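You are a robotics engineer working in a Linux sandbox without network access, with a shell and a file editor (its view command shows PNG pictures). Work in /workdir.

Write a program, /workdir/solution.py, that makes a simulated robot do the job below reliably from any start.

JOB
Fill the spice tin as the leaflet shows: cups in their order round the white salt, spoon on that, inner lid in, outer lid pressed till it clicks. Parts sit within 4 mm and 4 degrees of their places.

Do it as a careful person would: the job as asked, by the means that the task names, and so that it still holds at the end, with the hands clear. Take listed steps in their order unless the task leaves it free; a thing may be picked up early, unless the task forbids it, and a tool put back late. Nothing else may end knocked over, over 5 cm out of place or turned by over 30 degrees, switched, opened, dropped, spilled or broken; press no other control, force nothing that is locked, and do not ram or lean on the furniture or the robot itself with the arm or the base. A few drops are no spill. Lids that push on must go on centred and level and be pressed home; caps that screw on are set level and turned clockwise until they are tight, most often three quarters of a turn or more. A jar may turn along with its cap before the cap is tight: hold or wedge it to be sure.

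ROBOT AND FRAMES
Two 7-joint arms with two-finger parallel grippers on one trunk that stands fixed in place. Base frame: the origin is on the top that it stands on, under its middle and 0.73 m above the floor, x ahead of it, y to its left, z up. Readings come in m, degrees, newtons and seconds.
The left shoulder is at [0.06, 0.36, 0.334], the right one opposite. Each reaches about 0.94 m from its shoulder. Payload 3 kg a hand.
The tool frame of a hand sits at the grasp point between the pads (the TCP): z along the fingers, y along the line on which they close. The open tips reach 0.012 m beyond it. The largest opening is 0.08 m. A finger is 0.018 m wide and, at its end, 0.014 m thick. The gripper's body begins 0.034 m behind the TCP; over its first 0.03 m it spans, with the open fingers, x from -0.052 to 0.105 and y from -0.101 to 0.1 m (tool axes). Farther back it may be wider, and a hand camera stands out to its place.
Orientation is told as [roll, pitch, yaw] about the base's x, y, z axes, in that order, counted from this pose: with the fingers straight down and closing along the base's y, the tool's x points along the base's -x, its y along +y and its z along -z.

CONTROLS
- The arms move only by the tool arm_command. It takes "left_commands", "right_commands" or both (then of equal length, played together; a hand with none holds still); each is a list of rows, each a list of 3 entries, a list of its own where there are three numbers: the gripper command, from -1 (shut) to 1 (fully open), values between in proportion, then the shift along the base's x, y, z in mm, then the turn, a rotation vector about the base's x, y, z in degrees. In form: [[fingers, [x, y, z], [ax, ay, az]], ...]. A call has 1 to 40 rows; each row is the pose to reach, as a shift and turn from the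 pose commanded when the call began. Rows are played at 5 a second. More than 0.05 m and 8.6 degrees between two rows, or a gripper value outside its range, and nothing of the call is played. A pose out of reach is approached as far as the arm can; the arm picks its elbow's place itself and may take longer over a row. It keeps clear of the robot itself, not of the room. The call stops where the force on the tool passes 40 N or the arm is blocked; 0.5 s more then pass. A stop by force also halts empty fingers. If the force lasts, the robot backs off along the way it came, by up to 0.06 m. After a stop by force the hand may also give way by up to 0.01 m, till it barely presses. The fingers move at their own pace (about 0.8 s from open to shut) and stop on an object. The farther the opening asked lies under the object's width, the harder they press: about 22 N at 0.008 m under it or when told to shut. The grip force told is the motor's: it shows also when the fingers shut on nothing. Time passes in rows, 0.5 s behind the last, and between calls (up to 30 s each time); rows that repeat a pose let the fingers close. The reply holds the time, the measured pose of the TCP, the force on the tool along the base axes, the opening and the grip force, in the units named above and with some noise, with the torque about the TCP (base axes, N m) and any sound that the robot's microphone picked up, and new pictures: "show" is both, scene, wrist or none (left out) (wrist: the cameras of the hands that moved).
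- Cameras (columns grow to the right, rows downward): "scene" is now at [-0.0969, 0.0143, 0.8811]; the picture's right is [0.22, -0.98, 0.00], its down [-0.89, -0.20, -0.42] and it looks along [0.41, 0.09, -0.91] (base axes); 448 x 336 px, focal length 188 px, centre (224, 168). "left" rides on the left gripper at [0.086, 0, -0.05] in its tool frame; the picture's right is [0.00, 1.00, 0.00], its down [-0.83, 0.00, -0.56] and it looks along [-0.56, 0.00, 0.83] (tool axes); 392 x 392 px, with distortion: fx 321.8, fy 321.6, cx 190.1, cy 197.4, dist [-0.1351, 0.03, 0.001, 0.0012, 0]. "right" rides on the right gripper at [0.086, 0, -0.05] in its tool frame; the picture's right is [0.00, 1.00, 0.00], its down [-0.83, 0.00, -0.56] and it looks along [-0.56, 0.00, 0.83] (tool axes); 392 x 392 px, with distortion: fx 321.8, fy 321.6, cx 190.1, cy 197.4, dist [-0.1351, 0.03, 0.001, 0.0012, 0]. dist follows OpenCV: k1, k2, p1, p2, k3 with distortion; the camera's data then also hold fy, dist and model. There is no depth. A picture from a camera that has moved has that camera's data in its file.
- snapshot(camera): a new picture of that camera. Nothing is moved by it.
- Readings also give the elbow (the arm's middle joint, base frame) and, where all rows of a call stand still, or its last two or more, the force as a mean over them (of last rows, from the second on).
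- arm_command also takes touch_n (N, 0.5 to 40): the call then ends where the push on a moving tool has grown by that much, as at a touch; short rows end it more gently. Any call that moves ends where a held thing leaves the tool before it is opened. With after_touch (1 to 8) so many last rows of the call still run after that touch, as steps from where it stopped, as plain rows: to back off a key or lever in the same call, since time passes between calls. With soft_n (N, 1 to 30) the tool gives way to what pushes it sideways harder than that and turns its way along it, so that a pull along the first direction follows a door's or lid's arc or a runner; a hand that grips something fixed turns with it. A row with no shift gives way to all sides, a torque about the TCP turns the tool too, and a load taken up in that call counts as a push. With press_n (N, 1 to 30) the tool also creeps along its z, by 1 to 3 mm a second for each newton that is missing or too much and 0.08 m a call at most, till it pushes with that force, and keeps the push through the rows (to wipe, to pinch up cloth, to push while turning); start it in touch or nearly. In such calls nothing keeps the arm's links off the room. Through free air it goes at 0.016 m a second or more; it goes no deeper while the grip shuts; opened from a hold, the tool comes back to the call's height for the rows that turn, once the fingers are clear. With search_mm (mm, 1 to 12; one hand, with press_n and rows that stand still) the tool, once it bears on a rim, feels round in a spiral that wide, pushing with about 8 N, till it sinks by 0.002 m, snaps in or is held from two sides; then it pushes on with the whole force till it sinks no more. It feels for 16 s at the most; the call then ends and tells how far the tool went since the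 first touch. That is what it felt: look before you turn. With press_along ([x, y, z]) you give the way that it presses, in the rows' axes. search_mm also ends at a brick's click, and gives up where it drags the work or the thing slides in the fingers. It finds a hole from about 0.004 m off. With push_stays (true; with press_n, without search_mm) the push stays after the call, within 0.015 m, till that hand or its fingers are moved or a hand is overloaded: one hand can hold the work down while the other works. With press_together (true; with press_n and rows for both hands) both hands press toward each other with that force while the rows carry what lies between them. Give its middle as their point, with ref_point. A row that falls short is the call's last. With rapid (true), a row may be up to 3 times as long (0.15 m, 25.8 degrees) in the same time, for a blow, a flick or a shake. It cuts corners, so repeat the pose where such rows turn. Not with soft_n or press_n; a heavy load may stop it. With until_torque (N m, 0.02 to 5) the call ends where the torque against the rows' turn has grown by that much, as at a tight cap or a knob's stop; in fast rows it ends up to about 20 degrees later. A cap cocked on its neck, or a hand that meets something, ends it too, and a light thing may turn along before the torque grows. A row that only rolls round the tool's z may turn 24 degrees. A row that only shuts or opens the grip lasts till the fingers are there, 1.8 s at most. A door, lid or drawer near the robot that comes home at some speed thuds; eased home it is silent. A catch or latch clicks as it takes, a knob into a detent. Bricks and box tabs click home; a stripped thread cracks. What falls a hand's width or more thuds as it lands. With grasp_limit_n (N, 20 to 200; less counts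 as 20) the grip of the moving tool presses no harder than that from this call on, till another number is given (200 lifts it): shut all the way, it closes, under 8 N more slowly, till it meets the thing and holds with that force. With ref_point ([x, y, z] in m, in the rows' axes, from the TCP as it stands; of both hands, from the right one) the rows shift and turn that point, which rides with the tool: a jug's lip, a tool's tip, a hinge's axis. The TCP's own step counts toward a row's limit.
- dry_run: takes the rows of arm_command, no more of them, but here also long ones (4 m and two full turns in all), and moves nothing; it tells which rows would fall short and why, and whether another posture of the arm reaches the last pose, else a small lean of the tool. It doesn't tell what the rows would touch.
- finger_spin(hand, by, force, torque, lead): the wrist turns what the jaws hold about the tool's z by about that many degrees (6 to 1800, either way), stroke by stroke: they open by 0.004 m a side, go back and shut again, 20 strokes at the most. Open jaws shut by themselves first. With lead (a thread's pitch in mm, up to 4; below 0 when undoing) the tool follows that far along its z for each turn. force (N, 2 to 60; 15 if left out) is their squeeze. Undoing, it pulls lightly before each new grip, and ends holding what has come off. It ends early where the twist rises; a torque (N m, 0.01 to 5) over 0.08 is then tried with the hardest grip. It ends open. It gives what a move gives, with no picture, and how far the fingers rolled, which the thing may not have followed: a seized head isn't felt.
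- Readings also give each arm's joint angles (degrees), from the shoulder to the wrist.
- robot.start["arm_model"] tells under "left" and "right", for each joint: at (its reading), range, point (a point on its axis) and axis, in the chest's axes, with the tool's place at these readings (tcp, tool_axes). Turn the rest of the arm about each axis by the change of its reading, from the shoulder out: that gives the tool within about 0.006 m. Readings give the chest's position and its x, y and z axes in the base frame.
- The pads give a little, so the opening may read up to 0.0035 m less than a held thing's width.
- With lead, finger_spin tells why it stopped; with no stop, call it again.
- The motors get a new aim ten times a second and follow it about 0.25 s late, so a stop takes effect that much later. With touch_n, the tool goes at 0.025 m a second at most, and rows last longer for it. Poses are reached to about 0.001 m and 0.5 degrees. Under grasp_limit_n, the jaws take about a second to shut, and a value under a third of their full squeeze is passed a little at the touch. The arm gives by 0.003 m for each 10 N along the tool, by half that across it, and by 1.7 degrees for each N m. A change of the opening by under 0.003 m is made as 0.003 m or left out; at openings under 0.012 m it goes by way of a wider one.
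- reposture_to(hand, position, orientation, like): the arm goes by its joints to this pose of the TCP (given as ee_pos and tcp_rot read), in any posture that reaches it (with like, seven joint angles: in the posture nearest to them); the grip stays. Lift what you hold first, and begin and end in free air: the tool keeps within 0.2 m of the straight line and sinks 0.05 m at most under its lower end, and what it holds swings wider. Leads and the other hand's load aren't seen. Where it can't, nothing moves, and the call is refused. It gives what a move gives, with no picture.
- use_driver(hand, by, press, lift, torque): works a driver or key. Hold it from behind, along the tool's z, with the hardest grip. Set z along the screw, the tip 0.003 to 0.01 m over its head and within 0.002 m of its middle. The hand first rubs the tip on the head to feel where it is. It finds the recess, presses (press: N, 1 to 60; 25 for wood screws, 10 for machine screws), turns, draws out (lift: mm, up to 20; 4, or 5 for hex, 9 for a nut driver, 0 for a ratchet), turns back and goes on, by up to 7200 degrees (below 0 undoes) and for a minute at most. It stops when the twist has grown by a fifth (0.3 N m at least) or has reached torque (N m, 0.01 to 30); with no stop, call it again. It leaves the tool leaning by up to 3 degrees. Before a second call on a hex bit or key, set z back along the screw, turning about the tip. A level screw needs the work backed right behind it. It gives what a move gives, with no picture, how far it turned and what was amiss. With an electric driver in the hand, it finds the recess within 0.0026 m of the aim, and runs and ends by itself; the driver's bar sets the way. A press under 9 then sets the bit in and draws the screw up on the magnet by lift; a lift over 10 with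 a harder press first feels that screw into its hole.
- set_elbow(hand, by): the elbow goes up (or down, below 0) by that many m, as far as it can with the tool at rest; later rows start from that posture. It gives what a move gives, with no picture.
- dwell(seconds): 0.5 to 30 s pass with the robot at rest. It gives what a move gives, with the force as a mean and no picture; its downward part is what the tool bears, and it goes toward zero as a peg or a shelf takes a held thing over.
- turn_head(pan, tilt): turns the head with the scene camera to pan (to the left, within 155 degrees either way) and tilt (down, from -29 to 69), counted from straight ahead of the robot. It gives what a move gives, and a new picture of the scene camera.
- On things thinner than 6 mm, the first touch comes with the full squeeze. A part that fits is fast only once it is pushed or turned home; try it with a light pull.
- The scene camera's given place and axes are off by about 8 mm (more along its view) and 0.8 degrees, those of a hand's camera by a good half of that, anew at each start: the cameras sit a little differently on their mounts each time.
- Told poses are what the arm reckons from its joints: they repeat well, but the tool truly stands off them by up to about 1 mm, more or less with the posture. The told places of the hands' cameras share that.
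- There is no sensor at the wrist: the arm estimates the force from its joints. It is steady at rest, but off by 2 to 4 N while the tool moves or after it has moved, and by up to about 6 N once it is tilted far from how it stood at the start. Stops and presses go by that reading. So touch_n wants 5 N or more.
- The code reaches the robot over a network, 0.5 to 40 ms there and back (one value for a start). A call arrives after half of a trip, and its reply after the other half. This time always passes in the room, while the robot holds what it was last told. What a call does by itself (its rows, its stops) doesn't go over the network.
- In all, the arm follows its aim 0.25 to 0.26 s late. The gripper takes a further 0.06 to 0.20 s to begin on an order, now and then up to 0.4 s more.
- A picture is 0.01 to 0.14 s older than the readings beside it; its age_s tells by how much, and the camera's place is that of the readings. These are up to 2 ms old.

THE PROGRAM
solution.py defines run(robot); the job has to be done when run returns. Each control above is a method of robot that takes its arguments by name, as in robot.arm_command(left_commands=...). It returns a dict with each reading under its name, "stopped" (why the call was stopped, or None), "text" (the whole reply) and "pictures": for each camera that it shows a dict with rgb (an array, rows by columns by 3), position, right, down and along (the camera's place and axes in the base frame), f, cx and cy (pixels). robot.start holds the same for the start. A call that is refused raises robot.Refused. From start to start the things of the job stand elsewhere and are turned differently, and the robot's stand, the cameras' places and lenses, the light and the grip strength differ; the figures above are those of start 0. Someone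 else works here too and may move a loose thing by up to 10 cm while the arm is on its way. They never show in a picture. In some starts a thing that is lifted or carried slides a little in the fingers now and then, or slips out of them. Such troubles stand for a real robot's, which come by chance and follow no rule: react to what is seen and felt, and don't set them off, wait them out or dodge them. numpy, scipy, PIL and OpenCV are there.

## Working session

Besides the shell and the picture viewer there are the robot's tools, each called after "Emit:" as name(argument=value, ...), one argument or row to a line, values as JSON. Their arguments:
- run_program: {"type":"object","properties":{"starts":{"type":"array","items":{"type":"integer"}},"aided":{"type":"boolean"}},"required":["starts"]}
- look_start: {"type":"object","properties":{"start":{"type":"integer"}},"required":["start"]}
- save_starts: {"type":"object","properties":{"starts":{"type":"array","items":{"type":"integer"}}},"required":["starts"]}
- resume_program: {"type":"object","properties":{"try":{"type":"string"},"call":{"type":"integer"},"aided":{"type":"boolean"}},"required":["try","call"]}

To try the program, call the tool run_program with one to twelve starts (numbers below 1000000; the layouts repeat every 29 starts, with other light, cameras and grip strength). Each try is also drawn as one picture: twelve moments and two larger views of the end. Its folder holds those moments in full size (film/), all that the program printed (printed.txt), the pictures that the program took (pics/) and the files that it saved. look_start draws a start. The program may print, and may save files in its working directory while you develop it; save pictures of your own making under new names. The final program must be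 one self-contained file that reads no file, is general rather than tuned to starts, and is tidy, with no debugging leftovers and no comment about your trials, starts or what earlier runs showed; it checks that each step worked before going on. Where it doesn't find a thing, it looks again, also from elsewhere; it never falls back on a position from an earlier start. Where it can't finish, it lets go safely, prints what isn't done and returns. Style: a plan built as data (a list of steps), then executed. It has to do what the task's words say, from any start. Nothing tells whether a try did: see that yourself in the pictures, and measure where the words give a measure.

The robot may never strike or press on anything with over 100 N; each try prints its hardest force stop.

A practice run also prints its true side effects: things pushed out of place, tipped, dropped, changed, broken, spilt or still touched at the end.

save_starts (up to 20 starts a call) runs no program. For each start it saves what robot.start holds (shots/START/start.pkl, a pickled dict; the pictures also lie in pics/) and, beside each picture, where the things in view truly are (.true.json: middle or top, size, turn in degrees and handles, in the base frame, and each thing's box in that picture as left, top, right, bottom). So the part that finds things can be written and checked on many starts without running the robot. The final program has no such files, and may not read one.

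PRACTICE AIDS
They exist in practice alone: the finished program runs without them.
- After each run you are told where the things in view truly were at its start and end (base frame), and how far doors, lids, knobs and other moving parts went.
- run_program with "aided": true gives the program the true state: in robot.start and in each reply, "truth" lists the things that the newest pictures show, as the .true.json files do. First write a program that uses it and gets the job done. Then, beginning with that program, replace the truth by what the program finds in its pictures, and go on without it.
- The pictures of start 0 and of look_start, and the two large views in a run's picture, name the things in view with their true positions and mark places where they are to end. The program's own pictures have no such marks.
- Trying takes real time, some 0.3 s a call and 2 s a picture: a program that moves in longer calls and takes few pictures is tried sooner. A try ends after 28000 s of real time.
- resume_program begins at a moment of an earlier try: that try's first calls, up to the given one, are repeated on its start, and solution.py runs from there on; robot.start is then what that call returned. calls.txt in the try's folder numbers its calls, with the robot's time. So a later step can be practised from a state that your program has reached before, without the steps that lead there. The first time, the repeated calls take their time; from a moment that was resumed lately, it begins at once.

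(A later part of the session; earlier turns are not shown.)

View /workdir/runs/068_start159/film.png

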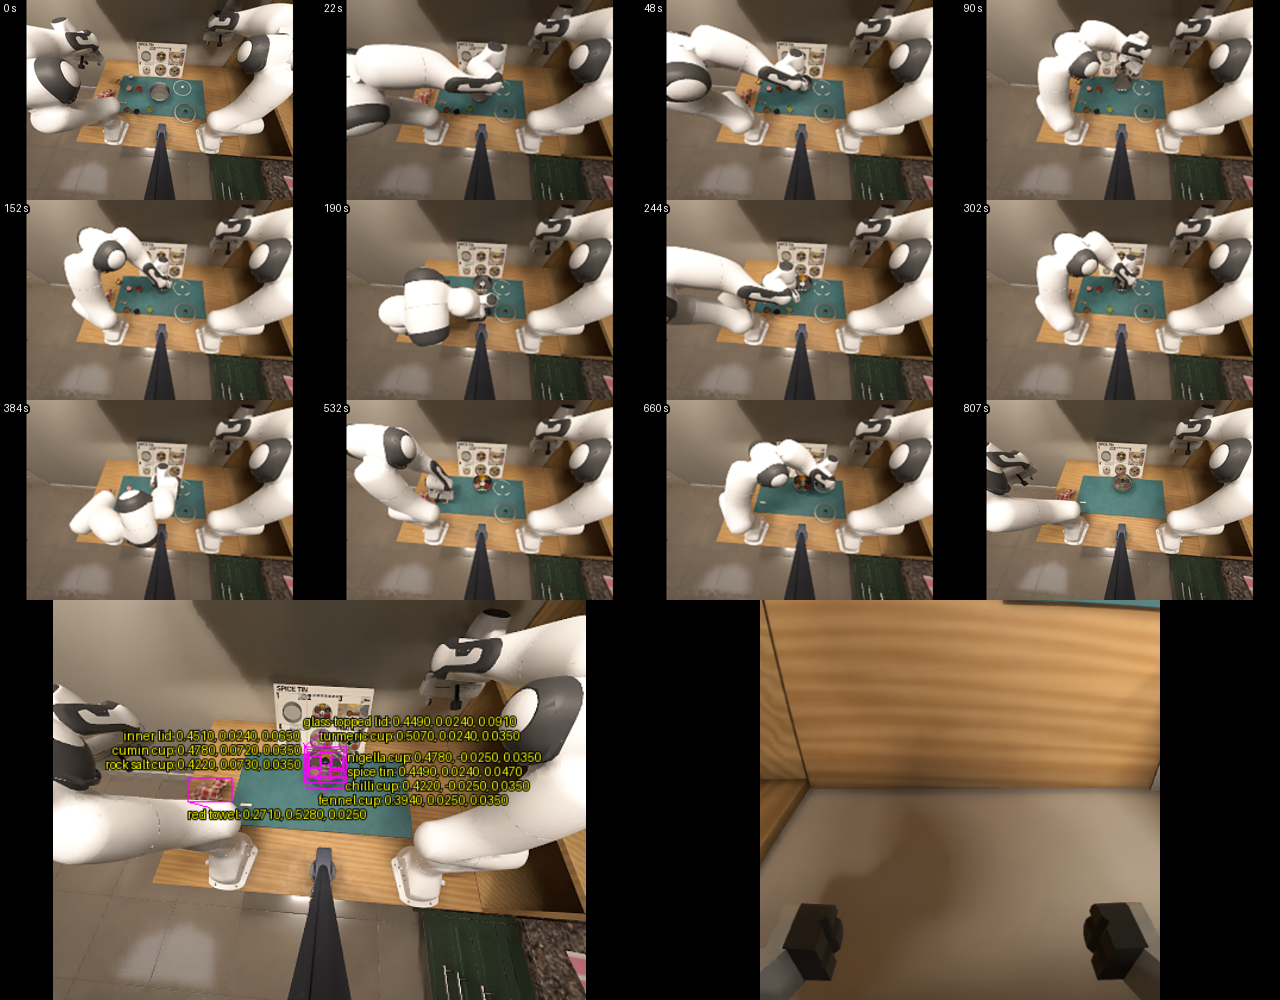

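```bash
cd /workdir; cat dbg2.py; for s in 149 143 145; do echo ==== $s; cut -c1-220 runs/067_start$s/log.txt | head -90; done
```

```text
# ---- practice only
import pickle, sys, time
D=[];ROB=[]
def note(*a): open('log.txt','a').write(f"{ROB[0].n} "+' '.join(str(x) for x in a)+'\n')
def fmt(t): return 'None' if t is None or t.top is None else f"{(1000*t.top).round(1).tolist()} t{tilt(t.axis):.0f}@{bearing(t.axis):.0f}"+(f" yaw {t.yaw:.1f}" if t.shape is SPOON else '')
_look=Arm.look
def look(a):
    r=a.robot.snapshot(camera=a.name);f=sys._getframe(1)
    tag=f.f_code.co_name+'/'+f.f_back.f_code.co_name
    D.append(dict(tag=tag,hand=a.name,pic=r['pictures'][a.name],pos=a.pose.pos,yaw=a.pose.yaw,lean=a.pose.lean,opening=a.opening,n=a.robot.n,mount=a.mount.copy(),
                  known={t.name:(t.top,t.axis,t.yaw) for t in JOB[0].table.parts+[JOB[0].table.tin,JOB[0].table.board]}))
    return View(r['pictures'][a.name],a)
Arm.look=look
JOB=[]
def wrapm(cls,name,before=None,after=None):
    f=getattr(cls,name)
    def g(s,*a,**k):
        if before: before(s,*a,**k)
        r=f(s,*a,**k)
        if after: after(s,r,*a,**k)
        return r
    setattr(cls,name,g)
def show(s,r,*a):
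    for t in [s.table.board,s.table.tin]+s.table.parts: note('   ',t.name,fmt(t))
wrapm(Job,'__init__',after=lambda s,r,*a:JOB.append(s))
wrapm(Job,'survey',before=lambda s,st:note('SURVEY'),after=show)
wrapm(Job,'inspect',after=lambda s,r,a,parts:note('  inspect',*[f"{p.name[:4]}{(1000*(p.top-s.table.place_of(p)))[:2].round(1)}"+(f'{p.yaw:.1f}' if p.shape is SPOON else '')+('' if s.done(p) else ' NOT DONE') for p in parts if s.table.in_tin(p)]))
wrapm(Job,'measure_tin',after=lambda s,r,a,t:note('  tin',a.name,fmt(s.table.tin),(a.mount*[1000,1000,1000,1,1,1]).round(1)))
wrapm(Job,'take',before=lambda s,p,m:note('TAKE',p.name,m.arm.name,'yaw',round(m.yaw),'lean',m.lean,'size',m.grip.size))
wrapm(Job,'trim',before=lambda s,a,st:note('TRIM'))
_sl=slide_of
def slide_of(v,p):
    r=_sl(v,p);note('  slide',round(1000*r[1],1));return r
wrapm(Job,'set_down',after=lambda s,r,a,g:note('  down',round(1000*r,1),'o',a.opening))
wrapm(Table,'sight',after=lambda s,r,v,p:len(v)==1 and sys._getframe(2).f_code.co_name in('confirm','put_in') and note('  sight',p.name,fmt(r),'' if r is None else (1000*(r.top-p.top)).round(1)))
_ti=Trouble.__init__
def ti(s,*a): _ti(s,*a);note('TROUBLE',*a)
Trouble.__init__=ti
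run0=run
def run(robot):
    if 'arm_model' not in robot.start: robot.start.update({k:v for k,v in pickle.load(open('/workdir/shots/0/start.pkl','rb')).items() if k in('arm_model',)})
    ROB.append(Spy(robot));t=time.process_time()
    try: run0(ROB[0])
    finally: pickle.dump(dict(D=D),open('data2.pkl','wb'));note('cpu',round(time.process_time()-t))


# ---- practice only: drop cups over other things
import random
RNG=random.Random();INJ=dict(n=0)
_play=Arm.play
def play(a,poses,**o):
    if a.held and a.holds() and INJ['n']<2 and sys._getframe(2).f_code.co_name=='carry' and a.held.part.name!='salt':
        tb=JOB[0].table;p=a.held.part;P=np.array([q.pos for q in poses])
        over=[k for k,x in enumerate(P) if k>1 and any(c is not p and c.top is not None and gap(c.top,x)<0.04 for c in tb.cups)]
        if over and RNG.random()<0.75:
            k=RNG.choice(over);INJ['n']+=1
            why=_play(a,poses[:k+1],**o)
            if why: return why
            g=a.held.grip;w=a.width
            note('INJECT',p.name,(1000*a.pose.pos).round(),'size',g.size)
            a.width=g.release;_play(a,[a.aim]*3);a.width=w;_play(a,[a.aim]*3)
            return 'the held thing left the tool'
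    return _play(a,poses,**o)
Arm.play=play
TRIES_PER_PART=5
_bp=build_plan
def build_plan(tb):
    s=_bp(tb)[0];return [s._replace(parts=tb.cups[:4])]
wrapm(Table,'find_fallen',after=lambda s,r,v:note('  fallen',*[c.name+fmt(c) for c in s.cups if c.top is not None and not s.in_place(c)]))
==== 149
0 SURVEY
42   tin left [308.2, -102.6, 82.0] t0@0 [ 3.5  2.5 -4.3  0.1  0.3  0.2]
45   fallen
45     board [355.4, -121.0, 12.0] t0@0
45     tin [308.2, -102.6, 82.0] t0@0
45     salt [419.7, 224.7, 50.0] t0@0
45     turmeric [205.7, 65.7, 50.0] t0@0
45     nigella [514.9, 192.7, 50.0] t0@0
45     chilli [502.6, -95.5, 50.0] t0@0
45     fennel [142.3, 166.7, 44.8] t19@-174
45     rock salt [412.0, 116.7, 50.0] t0@0
45     cumin [321.7, 154.7, 50.0] t0@0
45     spoon [252.9, 205.4, 30.0] t0@0 yaw 90.4
45     inner lid [444.1, -312.5, 33.0] t0@0
45     outer lid [224.9, -499.8, 46.3] t6@-116
48 TAKE salt left yaw -21 lean 0 size (0.017, 0.021)
50   sight salt [418.3, 224.7, 50.0] t0@0 [-1.4 -0.   0. ]
52   sight salt [418.2, 224.3, 50.0] t0@0 [-0.1 -0.4  0. ]
62   down 0.0 o 0.0189
70   inspect salt[ 0.4 -0.4]
73 TAKE turmeric left yaw -64 lean 0 size (0.017, 0.021)
75   sight turmeric [204.7, 65.5, 50.0] t0@0 [-1.  -0.1  0. ]
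77   sight turmeric [204.5, 65.5, 50.0] t0@0 [-0.2 -0.1  0. ]
87   down 0.1 o 0.0186
95   inspect salt[ 0.6 -0.4] turm[1.1 1. ]
97 TAKE nigella left yaw -20 lean 0 size (0.017, 0.021)
99   sight nigella [513.7, 192.4, 50.0] t0@0 [-1.2 -0.3  0. ]
101   sight nigella [513.6, 192.3, 50.0] t0@0 [-0.1 -0.1  0. ]
107 INJECT nigella [ 356. -114.  135.] size (0.017, 0.021)
109 TROUBLE the left arm did not get through: the held thing left the tool
115 SURVEY
152   tin left [308.6, -102.6, 82.0] t0@0 [ 3.5  3.3 -3.8  0.3  0.3  0.2]
155   fallen nigella[354.8, -113.8, 92.2] t1@35
192   tin left [308.6, -102.7, 82.0] t0@0 [ 3.9  3.5 -3.7  0.3  0.2  0. ]
195   fallen nigella[354.8, -113.9, 92.2] t1@35 chilli[501.8, -94.9, 50.0] t0@0 fennel[141.7, 167.4, 44.7] t19@-173 rock salt[411.3, 117.2, 50.0] t0@0 cumin[321.4, 155.4, 50.0] t0@0
232   tin left [308.3, -102.6, 82.0] t0@0 [ 3.1  2.2 -4.   0.   0.4  0.2]
235   fallen nigella[354.5, -113.9, 92.2] t1@35 chilli[501.8, -94.9, 50.0] t0@0 fennel[141.7, 167.4, 44.7] t19@-173 rock salt[411.3, 117.2, 50.0] t0@0 cumin[321.4, 155.4, 50.0] t0@0
235     board [355.7, -119.4, 12.0] t0@0
235     tin [308.3, -102.6, 82.0] t0@0
235     salt [308.5, -103.3, 54.0] t0@0
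235     turmeric None
235     nigella [354.5, -113.9, 92.2] t1@35
235     chilli [501.8, -94.9, 50.0] t0@0
235     fennel [141.7, 167.4, 44.7] t19@-173
235     rock salt [411.3, 117.2, 50.0] t0@0
235     cumin [321.4, 155.4, 50.0] t0@0
235     spoon [252.7, 205.7, 30.0] t0@0 yaw 89.9
235     inner lid [444.4, -311.9, 33.0] t0@0
235     outer lid [225.9, -497.5, 46.3] t6@-116
237 TAKE nigella left yaw -14 lean 0 size (0.017, 0.021)
250   down 0.5 o 0.0186
258   inspect salt[ 0.3 -0.1] turm[0.7 1.4] nige[0.2 1. ]
260 TAKE chilli left yaw -31 lean 0 size (0.017, 0.021)
262   sight chilli [500.4, -95.7, 50.0] t0@0 [-1.4 -0.8  0. ]
264   sight chilli [500.2, -95.8, 50.0] t0@0 [-0.2 -0.2  0. ]
270 INJECT chilli [ 398. -121.  140.] size (0.017, 0.021)
272 TROUBLE the left arm did not get through: the held thing left the tool
278 SURVEY
315   tin left [308.6, -102.8, 82.0] t0@0 [ 2.9  2.5 -3.4  0.1  0.4  0.2]
318   fallen
355   tin left [308.4, -102.6, 82.0] t0@0 [ 3.6  2.8 -3.8  0.2  0.3  0.1]
358   fallen fennel[142.5, 167.4, 44.7] t19@-172 rock salt[411.6, 117.5, 50.0] t0@0 cumin[321.7, 155.6, 50.0] t0@0
395   tin left [308.4, -102.5, 82.0] t0@0 [ 3.3  3.2 -4.1  0.3  0.3  0.2]
398   fallen fennel[142.5, 167.4, 44.7] t19@-172 rock salt[411.6, 117.5, 50.0] t0@0 cumin[321.7, 155.6, 50.0] t0@0
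398     board [352.7, -118.7, 12.0] t0@0
398     tin [308.4, -102.5, 82.0] t0@0
398     salt [308.4, -103.1, 54.0] t0@0
398     turmeric [365.0, -101.7, 54.0] t0@0
398     nigella [336.5, -150.7, 54.0] t0@0
398     chilli None
398     fennel [142.5, 167.4, 44.7] t19@-172
398     rock salt [411.6, 117.5, 50.0] t0@0
398     cumin [321.7, 155.6, 50.0] t0@0
398     spoon [253.1, 205.8, 30.0] t0@0 yaw 90.0
398     inner lid [444.6, -312.3, 33.0] t0@0
398     outer lid [226.3, -498.1, 46.3] t6@-116
398 TROUBLE the chilli was not found
399 SURVEY
437   tin left [308.4, -102.6, 82.0] t0@0 [ 3.4  3.5 -3.9  0.3  0.3  0.1]
440   fallen
477   tin left [308.5, -102.6, 82.0] t0@0 [ 3.3  3.  -4.   0.2  0.4  0.2]
480   fallen fennel[141.1, 166.8, 44.6] t19@-170 rock salt[411.1, 117.4, 50.0] t0@0 cumin[321.1, 155.2, 50.0] t0@0
517   tin left [308.3, -102.7, 82.0] t0@0 [ 3.1  4.  -4.4  0.4  0.4 -0. ]
520   fallen fennel[141.1, 166.8, 44.6] t19@-170 rock salt[411.1, 117.4, 50.0] t0@0 cumin[321.1, 155.2, 50.0] t0@0
520     board [352.6, -118.4, 12.0] t0@0
520     tin [308.3, -102.7, 82.0] t0@0
520     salt [308.7, -103.4, 54.0] t0@0
520     turmeric [365.6, -101.9, 54.0] t0@0
520     nigella [336.8, -151.0, 54.0] t0@0
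520     chilli None
==== 143
0 SURVEY
42   tin left [346.8, -19.5, 82.0] t0@0 [-0.7 -3.9 -1.4 -0.5 -0.3 -0.2]
45   fallen
45     board [352.8, -19.5, 12.0] t0@0
45     tin [346.8, -19.5, 82.0] t0@0
45     salt [168.5, 153.4, 50.0] t0@0
45     turmeric [173.5, 249.0, 50.0] t0@0
45     nigella [519.1, 260.2, 50.0] t0@0
45     chilli [483.2, 40.0, 50.0] t0@0
45     fennel [175.9, -81.8, 50.0] t0@0
45     rock salt [424.9, 247.9, 50.0] t0@0
45     cumin [425.0, 351.8, 50.0] t0@0
45     spoon [252.7, 305.2, 30.0] t0@0 yaw 90.4
45     inner lid [444.4, -211.6, 33.0] t0@0
45     outer lid [226.5, -249.8, 49.0] t0@0
48 TAKE salt left yaw -62 lean 22 size (0.048, 0.058)
50   sight salt [168.2, 154.3, 50.0] t0@0 [-0.3  1.   0. ]
52   sight salt [168.3, 153.8, 50.0] t0@0 [ 0.  -0.6  0. ]
60   down 0.1 o 0.0522
66   sight salt [350.7, 169.7, 50.0] t0@0 [0.8 0.1 0. ]
68 TAKE salt left yaw -48 lean 0 size (0.017, 0.021)
70   sight salt [349.6, 170.1, 50.0] t0@0 [-1.1  0.4  0. ]
72   sight salt [350.2, 169.3, 50.0] t0@0 [ 0.7 -0.8  0. ]
82   down -0.3 o 0.0194
90   inspect salt[0.7 0.7]
92 TAKE turmeric left yaw -44 lean 44 size (0.048, 0.058)
94   sight turmeric [172.3, 248.6, 50.0] t0@0 [-1.2 -0.4  0. ]
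96   sight turmeric [172.0, 248.4, 50.0] t0@0 [-0.3 -0.2  0. ]
104   down -0.2 o 0.0522
110   sight turmeric [321.8, 141.7, 50.0] t0@0 [-0.1  0.2  0. ]
112 TAKE turmeric left yaw -55 lean 0 size (0.017, 0.021)
114   sight turmeric [321.9, 142.3, 50.0] t0@0 [0.1 0.6 0. ]
116   sight turmeric [321.8, 142.2, 50.0] t0@0 [-0.  -0.1  0. ]
126   down -0.2 o 0.0191
134   inspect salt[0.6 0.7] turm[ 0.4 -0.4]
137 TAKE nigella left yaw -12 lean 0 size (0.017, 0.021)
139   sight nigella [518.0, 259.3, 50.0] t0@0 [-1.1 -0.9  0. ]
141   sight nigella [517.4, 259.1, 50.0] t0@0 [-0.6 -0.2  0. ]
147 INJECT nigella [400. -11. 135.] size (0.017, 0.021)
149 TROUBLE the left arm did not get through: the held thing left the tool
155 SURVEY
192   tin left [346.8, -19.1, 82.0] t0@0 [-0.9 -3.8 -1.5 -0.5 -0.2 -0.1]
195   fallen nigella[400.8, -9.1, 92.4] t1@-35
232   tin left [346.8, -19.3, 82.0] t0@0 [-1.2 -3.2 -1.6 -0.4 -0.1 -0.5]
235   fallen nigella[400.8, -9.3, 92.4] t1@-35 chilli[483.4, 40.5, 50.0] t0@0 fennel[175.8, -81.6, 50.0] t0@0 rock salt[425.0, 248.4, 50.0] t0@0 cumin[425.3, 351.9, 50.0] t0@0
272   tin left [346.7, -19.4, 82.0] t0@0 [-0.5 -3.1 -0.9 -0.3 -0.4 -0.1]
275   fallen nigella[400.7, -9.4, 92.4] t1@-35 chilli[483.4, 40.5, 50.0] t0@0 fennel[175.8, -81.6, 50.0] t0@0 rock salt[425.0, 248.4, 50.0] t0@0 cumin[425.3, 351.9, 50.0] t0@0
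275     board [351.7, -19.0, 12.0] t0@0
275     tin [346.7, -19.4, 82.0] t0@0
275     salt [347.8, -19.0, 54.0] t0@0
275     turmeric None
275     nigella [400.7, -9.4, 92.4] t1@-35
275     chilli [483.4, 40.5, 50.0] t0@0
275     fennel [175.8, -81.6, 50.0] t0@0
275     rock salt [425.0, 248.4, 50.0] t0@0
275     cumin [425.3, 351.9, 50.0] t0@0
275     spoon [253.1, 305.9, 30.0] t0@0 yaw 90.6
275     inner lid [444.6, -211.5, 33.0] t0@0
275     outer lid [225.9, -248.8, 49.0] t0@0
277 TAKE nigella left yaw 10 lean 0 size (0.017, 0.021)
290   down 0.3 o 0.0191
298   inspect salt[0.6 0.7] turm[0.2 0.1] nige[-0.6  1.7]
300 TAKE chilli left yaw -7 lean 0 size (0.017, 0.021)
302   sight chilli [482.0, 39.4, 50.0] t0@0 [-1.4 -1.1  0. ]
304   sight chilli [481.8, 39.3, 50.0] t0@0 [-0.1 -0.1  0. ]
310 INJECT chilli [430.   6. 140.] size (0.017, 0.021)
312 TROUBLE the left arm did not get through: the held thing left the tool
318 SURVEY
355   tin left [346.8, -19.4, 82.0] t0@0 [-1.4 -3.2 -1.1 -0.3 -0.1 -0.3]
358   fallen
395   tin left [346.8, -19.4, 82.0] t0@0 [-1.  -3.9 -1.1 -0.5 -0.2  0. ]
398   fallen fennel[175.7, -81.0, 50.0] t0@0 rock salt[424.7, 248.7, 50.0] t0@0 cumin[424.8, 351.7, 50.0] t0@0
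435   tin left [346.7, -19.4, 82.0] t0@0 [-1.6 -4.2 -0.9 -0.6 -0.  -0.6]
438   fallen fennel[175.7, -81.0, 50.0] t0@0 rock salt[424.7, 248.7, 50.0] t0@0 cumin[424.8, 351.7, 50.0] t0@0
438     board [353.3, -18.5, 12.0] t0@0
438     tin [346.7, -19.4, 82.0] t0@0
438     salt [347.9, -19.0, 54.0] t0@0
438     turmeric [404.1, -19.6, 54.0] t0@0
438     nigella [375.1, -67.0, 54.0] t0@0
438     chilli None
438     fennel [175.7, -81.0, 50.0] t0@0
438     rock salt [424.7, 248.7, 50.0] t0@0
438     cumin [424.8, 351.7, 50.0] t0@0
438     spoon [252.4, 305.8, 30.0] t0@0 yaw 90.2
438     inner lid [444.4, -211.0, 33.0] t0@0
438     outer lid [226.1, -248.6, 49.0] t0@0
438 TROUBLE the chilli was not found
439 SURVEY
476   tin left [346.7, -19.2, 82.0] t0@0 [-0.8 -4.3 -1.1 -0.6 -0.2 -0.1]
479   fallen
==== 145
0 SURVEY
41   tin left [346.5, 79.7, 82.0] t0@0 [ 1.3 -1.6 -3.8  0.3  0.   0.5]
44   fallen
44     board [351.2, 79.8, 12.0] t0@0
44     tin [346.5, 79.7, 82.0] t0@0
44     salt [499.8, 392.5, 50.0] t0@0
44     turmeric [198.2, 274.6, 50.0] t0@0
44     nigella [332.0, 424.4, 50.0] t0@0
44     chilli [489.5, 165.6, 50.0] t0@0
44     fennel [189.1, 366.7, 50.0] t0@0
44     rock salt [191.9, 67.8, 50.0] t0@0
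44     cumin [340.5, 314.4, 50.0] t0@0
44     spoon [252.0, 404.5, 30.0] t0@0 yaw 90.2
44     inner lid [443.1, -112.6, 33.0] t0@0
44     outer lid [207.2, -162.1, 49.0] t0@0
47 TAKE salt left yaw 4 lean 0 size (0.017, 0.021)
49   sight salt [500.7, 393.4, 50.0] t0@0 [0.9 0.9 0. ]
51   sight salt [501.0, 393.0, 50.0] t0@0 [ 0.4 -0.4  0. ]
61   down 0.1 o 0.0192
69   inspect salt[-0.5 -0.8]
72 TAKE turmeric left yaw -32 lean 44 size (0.048, 0.058)
74   sight turmeric [197.5, 273.8, 50.0] t0@0 [-0.7 -0.8  0. ]
76   sight turmeric [197.3, 273.7, 50.0] t0@0 [-0.2 -0.1  0. ]
82 TROUBLE the left arm did not get through: stopped in row 11 (left hand): the held thing left the tool; the commanded pose is now the measured one
88 SURVEY
126   tin left [346.5, 79.7, 82.0] t0@0 [ 1.6 -1.7 -3.9  0.3 -0.   0.2]
129   fallen
129     board [351.6, 79.8, 12.0] t0@0
129     tin [346.5, 79.7, 82.0] t0@0
129     salt [346.1, 78.5, 54.0] t0@0
129     turmeric [356.5, 212.6, 50.0] t0@0
129     nigella [332.4, 424.4, 50.0] t0@0
129     chilli [489.9, 166.4, 50.0] t0@0
129     fennel [189.4, 366.2, 50.0] t0@0
129     rock salt [191.7, 67.7, 50.0] t0@0
129     cumin [341.1, 314.5, 50.0] t0@0
129     spoon [252.4, 403.7, 30.0] t0@0 yaw 90.5
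129     inner lid [443.1, -112.5, 33.0] t0@0
129     outer lid [206.9, -162.7, 49.0] t0@0
131 TAKE turmeric left yaw -71 lean 0 size (0.017, 0.021)
133   sight turmeric [356.7, 212.4, 50.0] t0@0 [ 0.3 -0.2  0. ]
135   sight turmeric [356.5, 212.7, 50.0] t0@0 [-0.2  0.3  0. ]
145   down -0.0 o 0.0192
153   inspect salt[-0.1 -1. ] turm[-0.2 -0. ]
156 TAKE nigella left yaw 13 lean 11 size (0.048, 0.058)
158   sight nigella [331.9, 424.7, 50.0] t0@0 [-0.4  0.3  0. ]
160   sight nigella [331.9, 424.3, 50.0] t0@0 [-0.  -0.4  0. ]
168   down 0.1 o 0.0536
174   sight nigella [404.6, 408.8, 50.0] t0@0 [-0.1 -0.1  0. ]
176 TAKE nigella left yaw 8 lean 0 size (0.017, 0.021)
178   sight nigella [405.1, 409.0, 50.0] t0@0 [0.5 0.3 0. ]
180   sight nigella [404.9, 408.8, 50.0] t0@0 [-0.2 -0.2  0. ]
186 INJECT nigella [376.  51. 136.] size (0.017, 0.021)
188 TROUBLE the left arm did not get through: the held thing left the tool
194 SURVEY
231   tin left [346.5, 79.7, 82.0] t0@0 [ 1.  -1.4 -4.5  0.3  0.2 -0.1]
234   fallen rock salt[504.2, 370.7, 91.1] t64@-0
271   tin left [346.4, 79.6, 82.0] t0@0 [ 0.7 -2.1 -3.8  0.2  0.2  0.2]
274   fallen chilli[490.3, 167.5, 50.0] t0@0 fennel[189.0, 366.2, 50.0] t0@0 rock salt[504.2, 370.7, 91.1] t64@-0 cumin[341.1, 315.4, 50.0] t0@0
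311   tin left [346.3, 79.4, 82.0] t0@0 [ 1.  -2.8 -4.2  0.   0.1  0.2]
314   fallen chilli[490.3, 167.5, 50.0] t0@0 fennel[189.0, 366.2, 50.0] t0@0 rock salt[504.2, 370.7, 91.1] t64@-0 cumin[341.1, 315.4, 50.0] t0@0
314     board [353.4, 78.7, 12.0] t0@0
314     tin [346.3, 79.4, 82.0] t0@0
314     salt [346.6, 78.6, 54.0] t0@0
314     turmeric [403.3, 79.8, 54.0] t0@0
314     nigella None
314     chilli [490.3, 167.5, 50.0] t0@0
314     fennel [189.0, 366.2, 50.0] t0@0
314     rock salt [504.2, 370.7, 91.1] t64@-0
314     cumin [341.1, 315.4, 50.0] t0@0
314     spoon [251.5, 405.0, 30.0] t0@0 yaw 90.2
314     inner lid [444.5, -112.0, 33.0] t0@0
314     outer lid [208.4, -163.2, 49.0] t0@0
316 TAKE chilli left yaw -9 lean 0 size (0.017, 0.021)
318   sight chilli [489.6, 166.1, 50.0] t0@0 [-0.7 -1.4  0. ]
320   sight chilli [489.1, 166.1, 50.0] t0@0 [-0.5  0.   0. ]
326 INJECT chilli [381.  80. 140.] size (0.017, 0.021)
328 TROUBLE the left arm did not get through: the held thing left the tool
334 SURVEY
371   tin left [346.4, 79.6, 82.0] t0@0 [ 0.7 -2.  -3.5  0.2  0.2  0.3]
374   fallen chilli[376.9, 81.0, 91.7] t2@-53
411   tin left [346.3, 79.5, 82.0] t0@0 [ 1.3 -2.2 -4.1  0.2  0.1 -0. ]
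414   fallen salt[333.3, 22.3, 54.0] t0@0 chilli[376.8, 80.9, 91.7] t2@-53 fennel[189.5, 366.8, 50.0] t0@0 rock salt[192.1, 67.3, 50.0] t0@0 cumin[341.1, 314.9, 50.0] t0@0
451   tin left [346.6, 79.6, 82.0] t0@0 [ 0.4 -2.4 -4.1  0.1  0.3  0.4]
454   fallen salt[333.6, 22.4, 54.0] t0@0 chilli[377.1, 81.0, 91.7] t2@-53 fennel[189.5, 366.8, 50.0] t0@0 rock salt[192.1, 67.3, 50.0] t0@0 cumin[341.1, 314.9, 50.0] t0@0
454     board [355.5, 78.6, 12.0] t0@0
454     tin [346.6, 79.6, 82.0] t0@0
454     salt [333.6, 22.4, 54.0] t0@0
454     turmeric None
454     nigella None
```

```bash
cd /workdir; mkdir -p src_v9; cp src/* src_v9/; cp solution.py final_068.py; cmp solution.py runs/068_start152/solution.py && echo same; awk 'length>120' solution.py | wc -l; python3 -m pyflakes solution.py; grep -n -i -E "open\(|pickle|truth|debug|trial|start [0-9]" solution.py
```

```text
same
0
python3.13: No module named pyflakes
```

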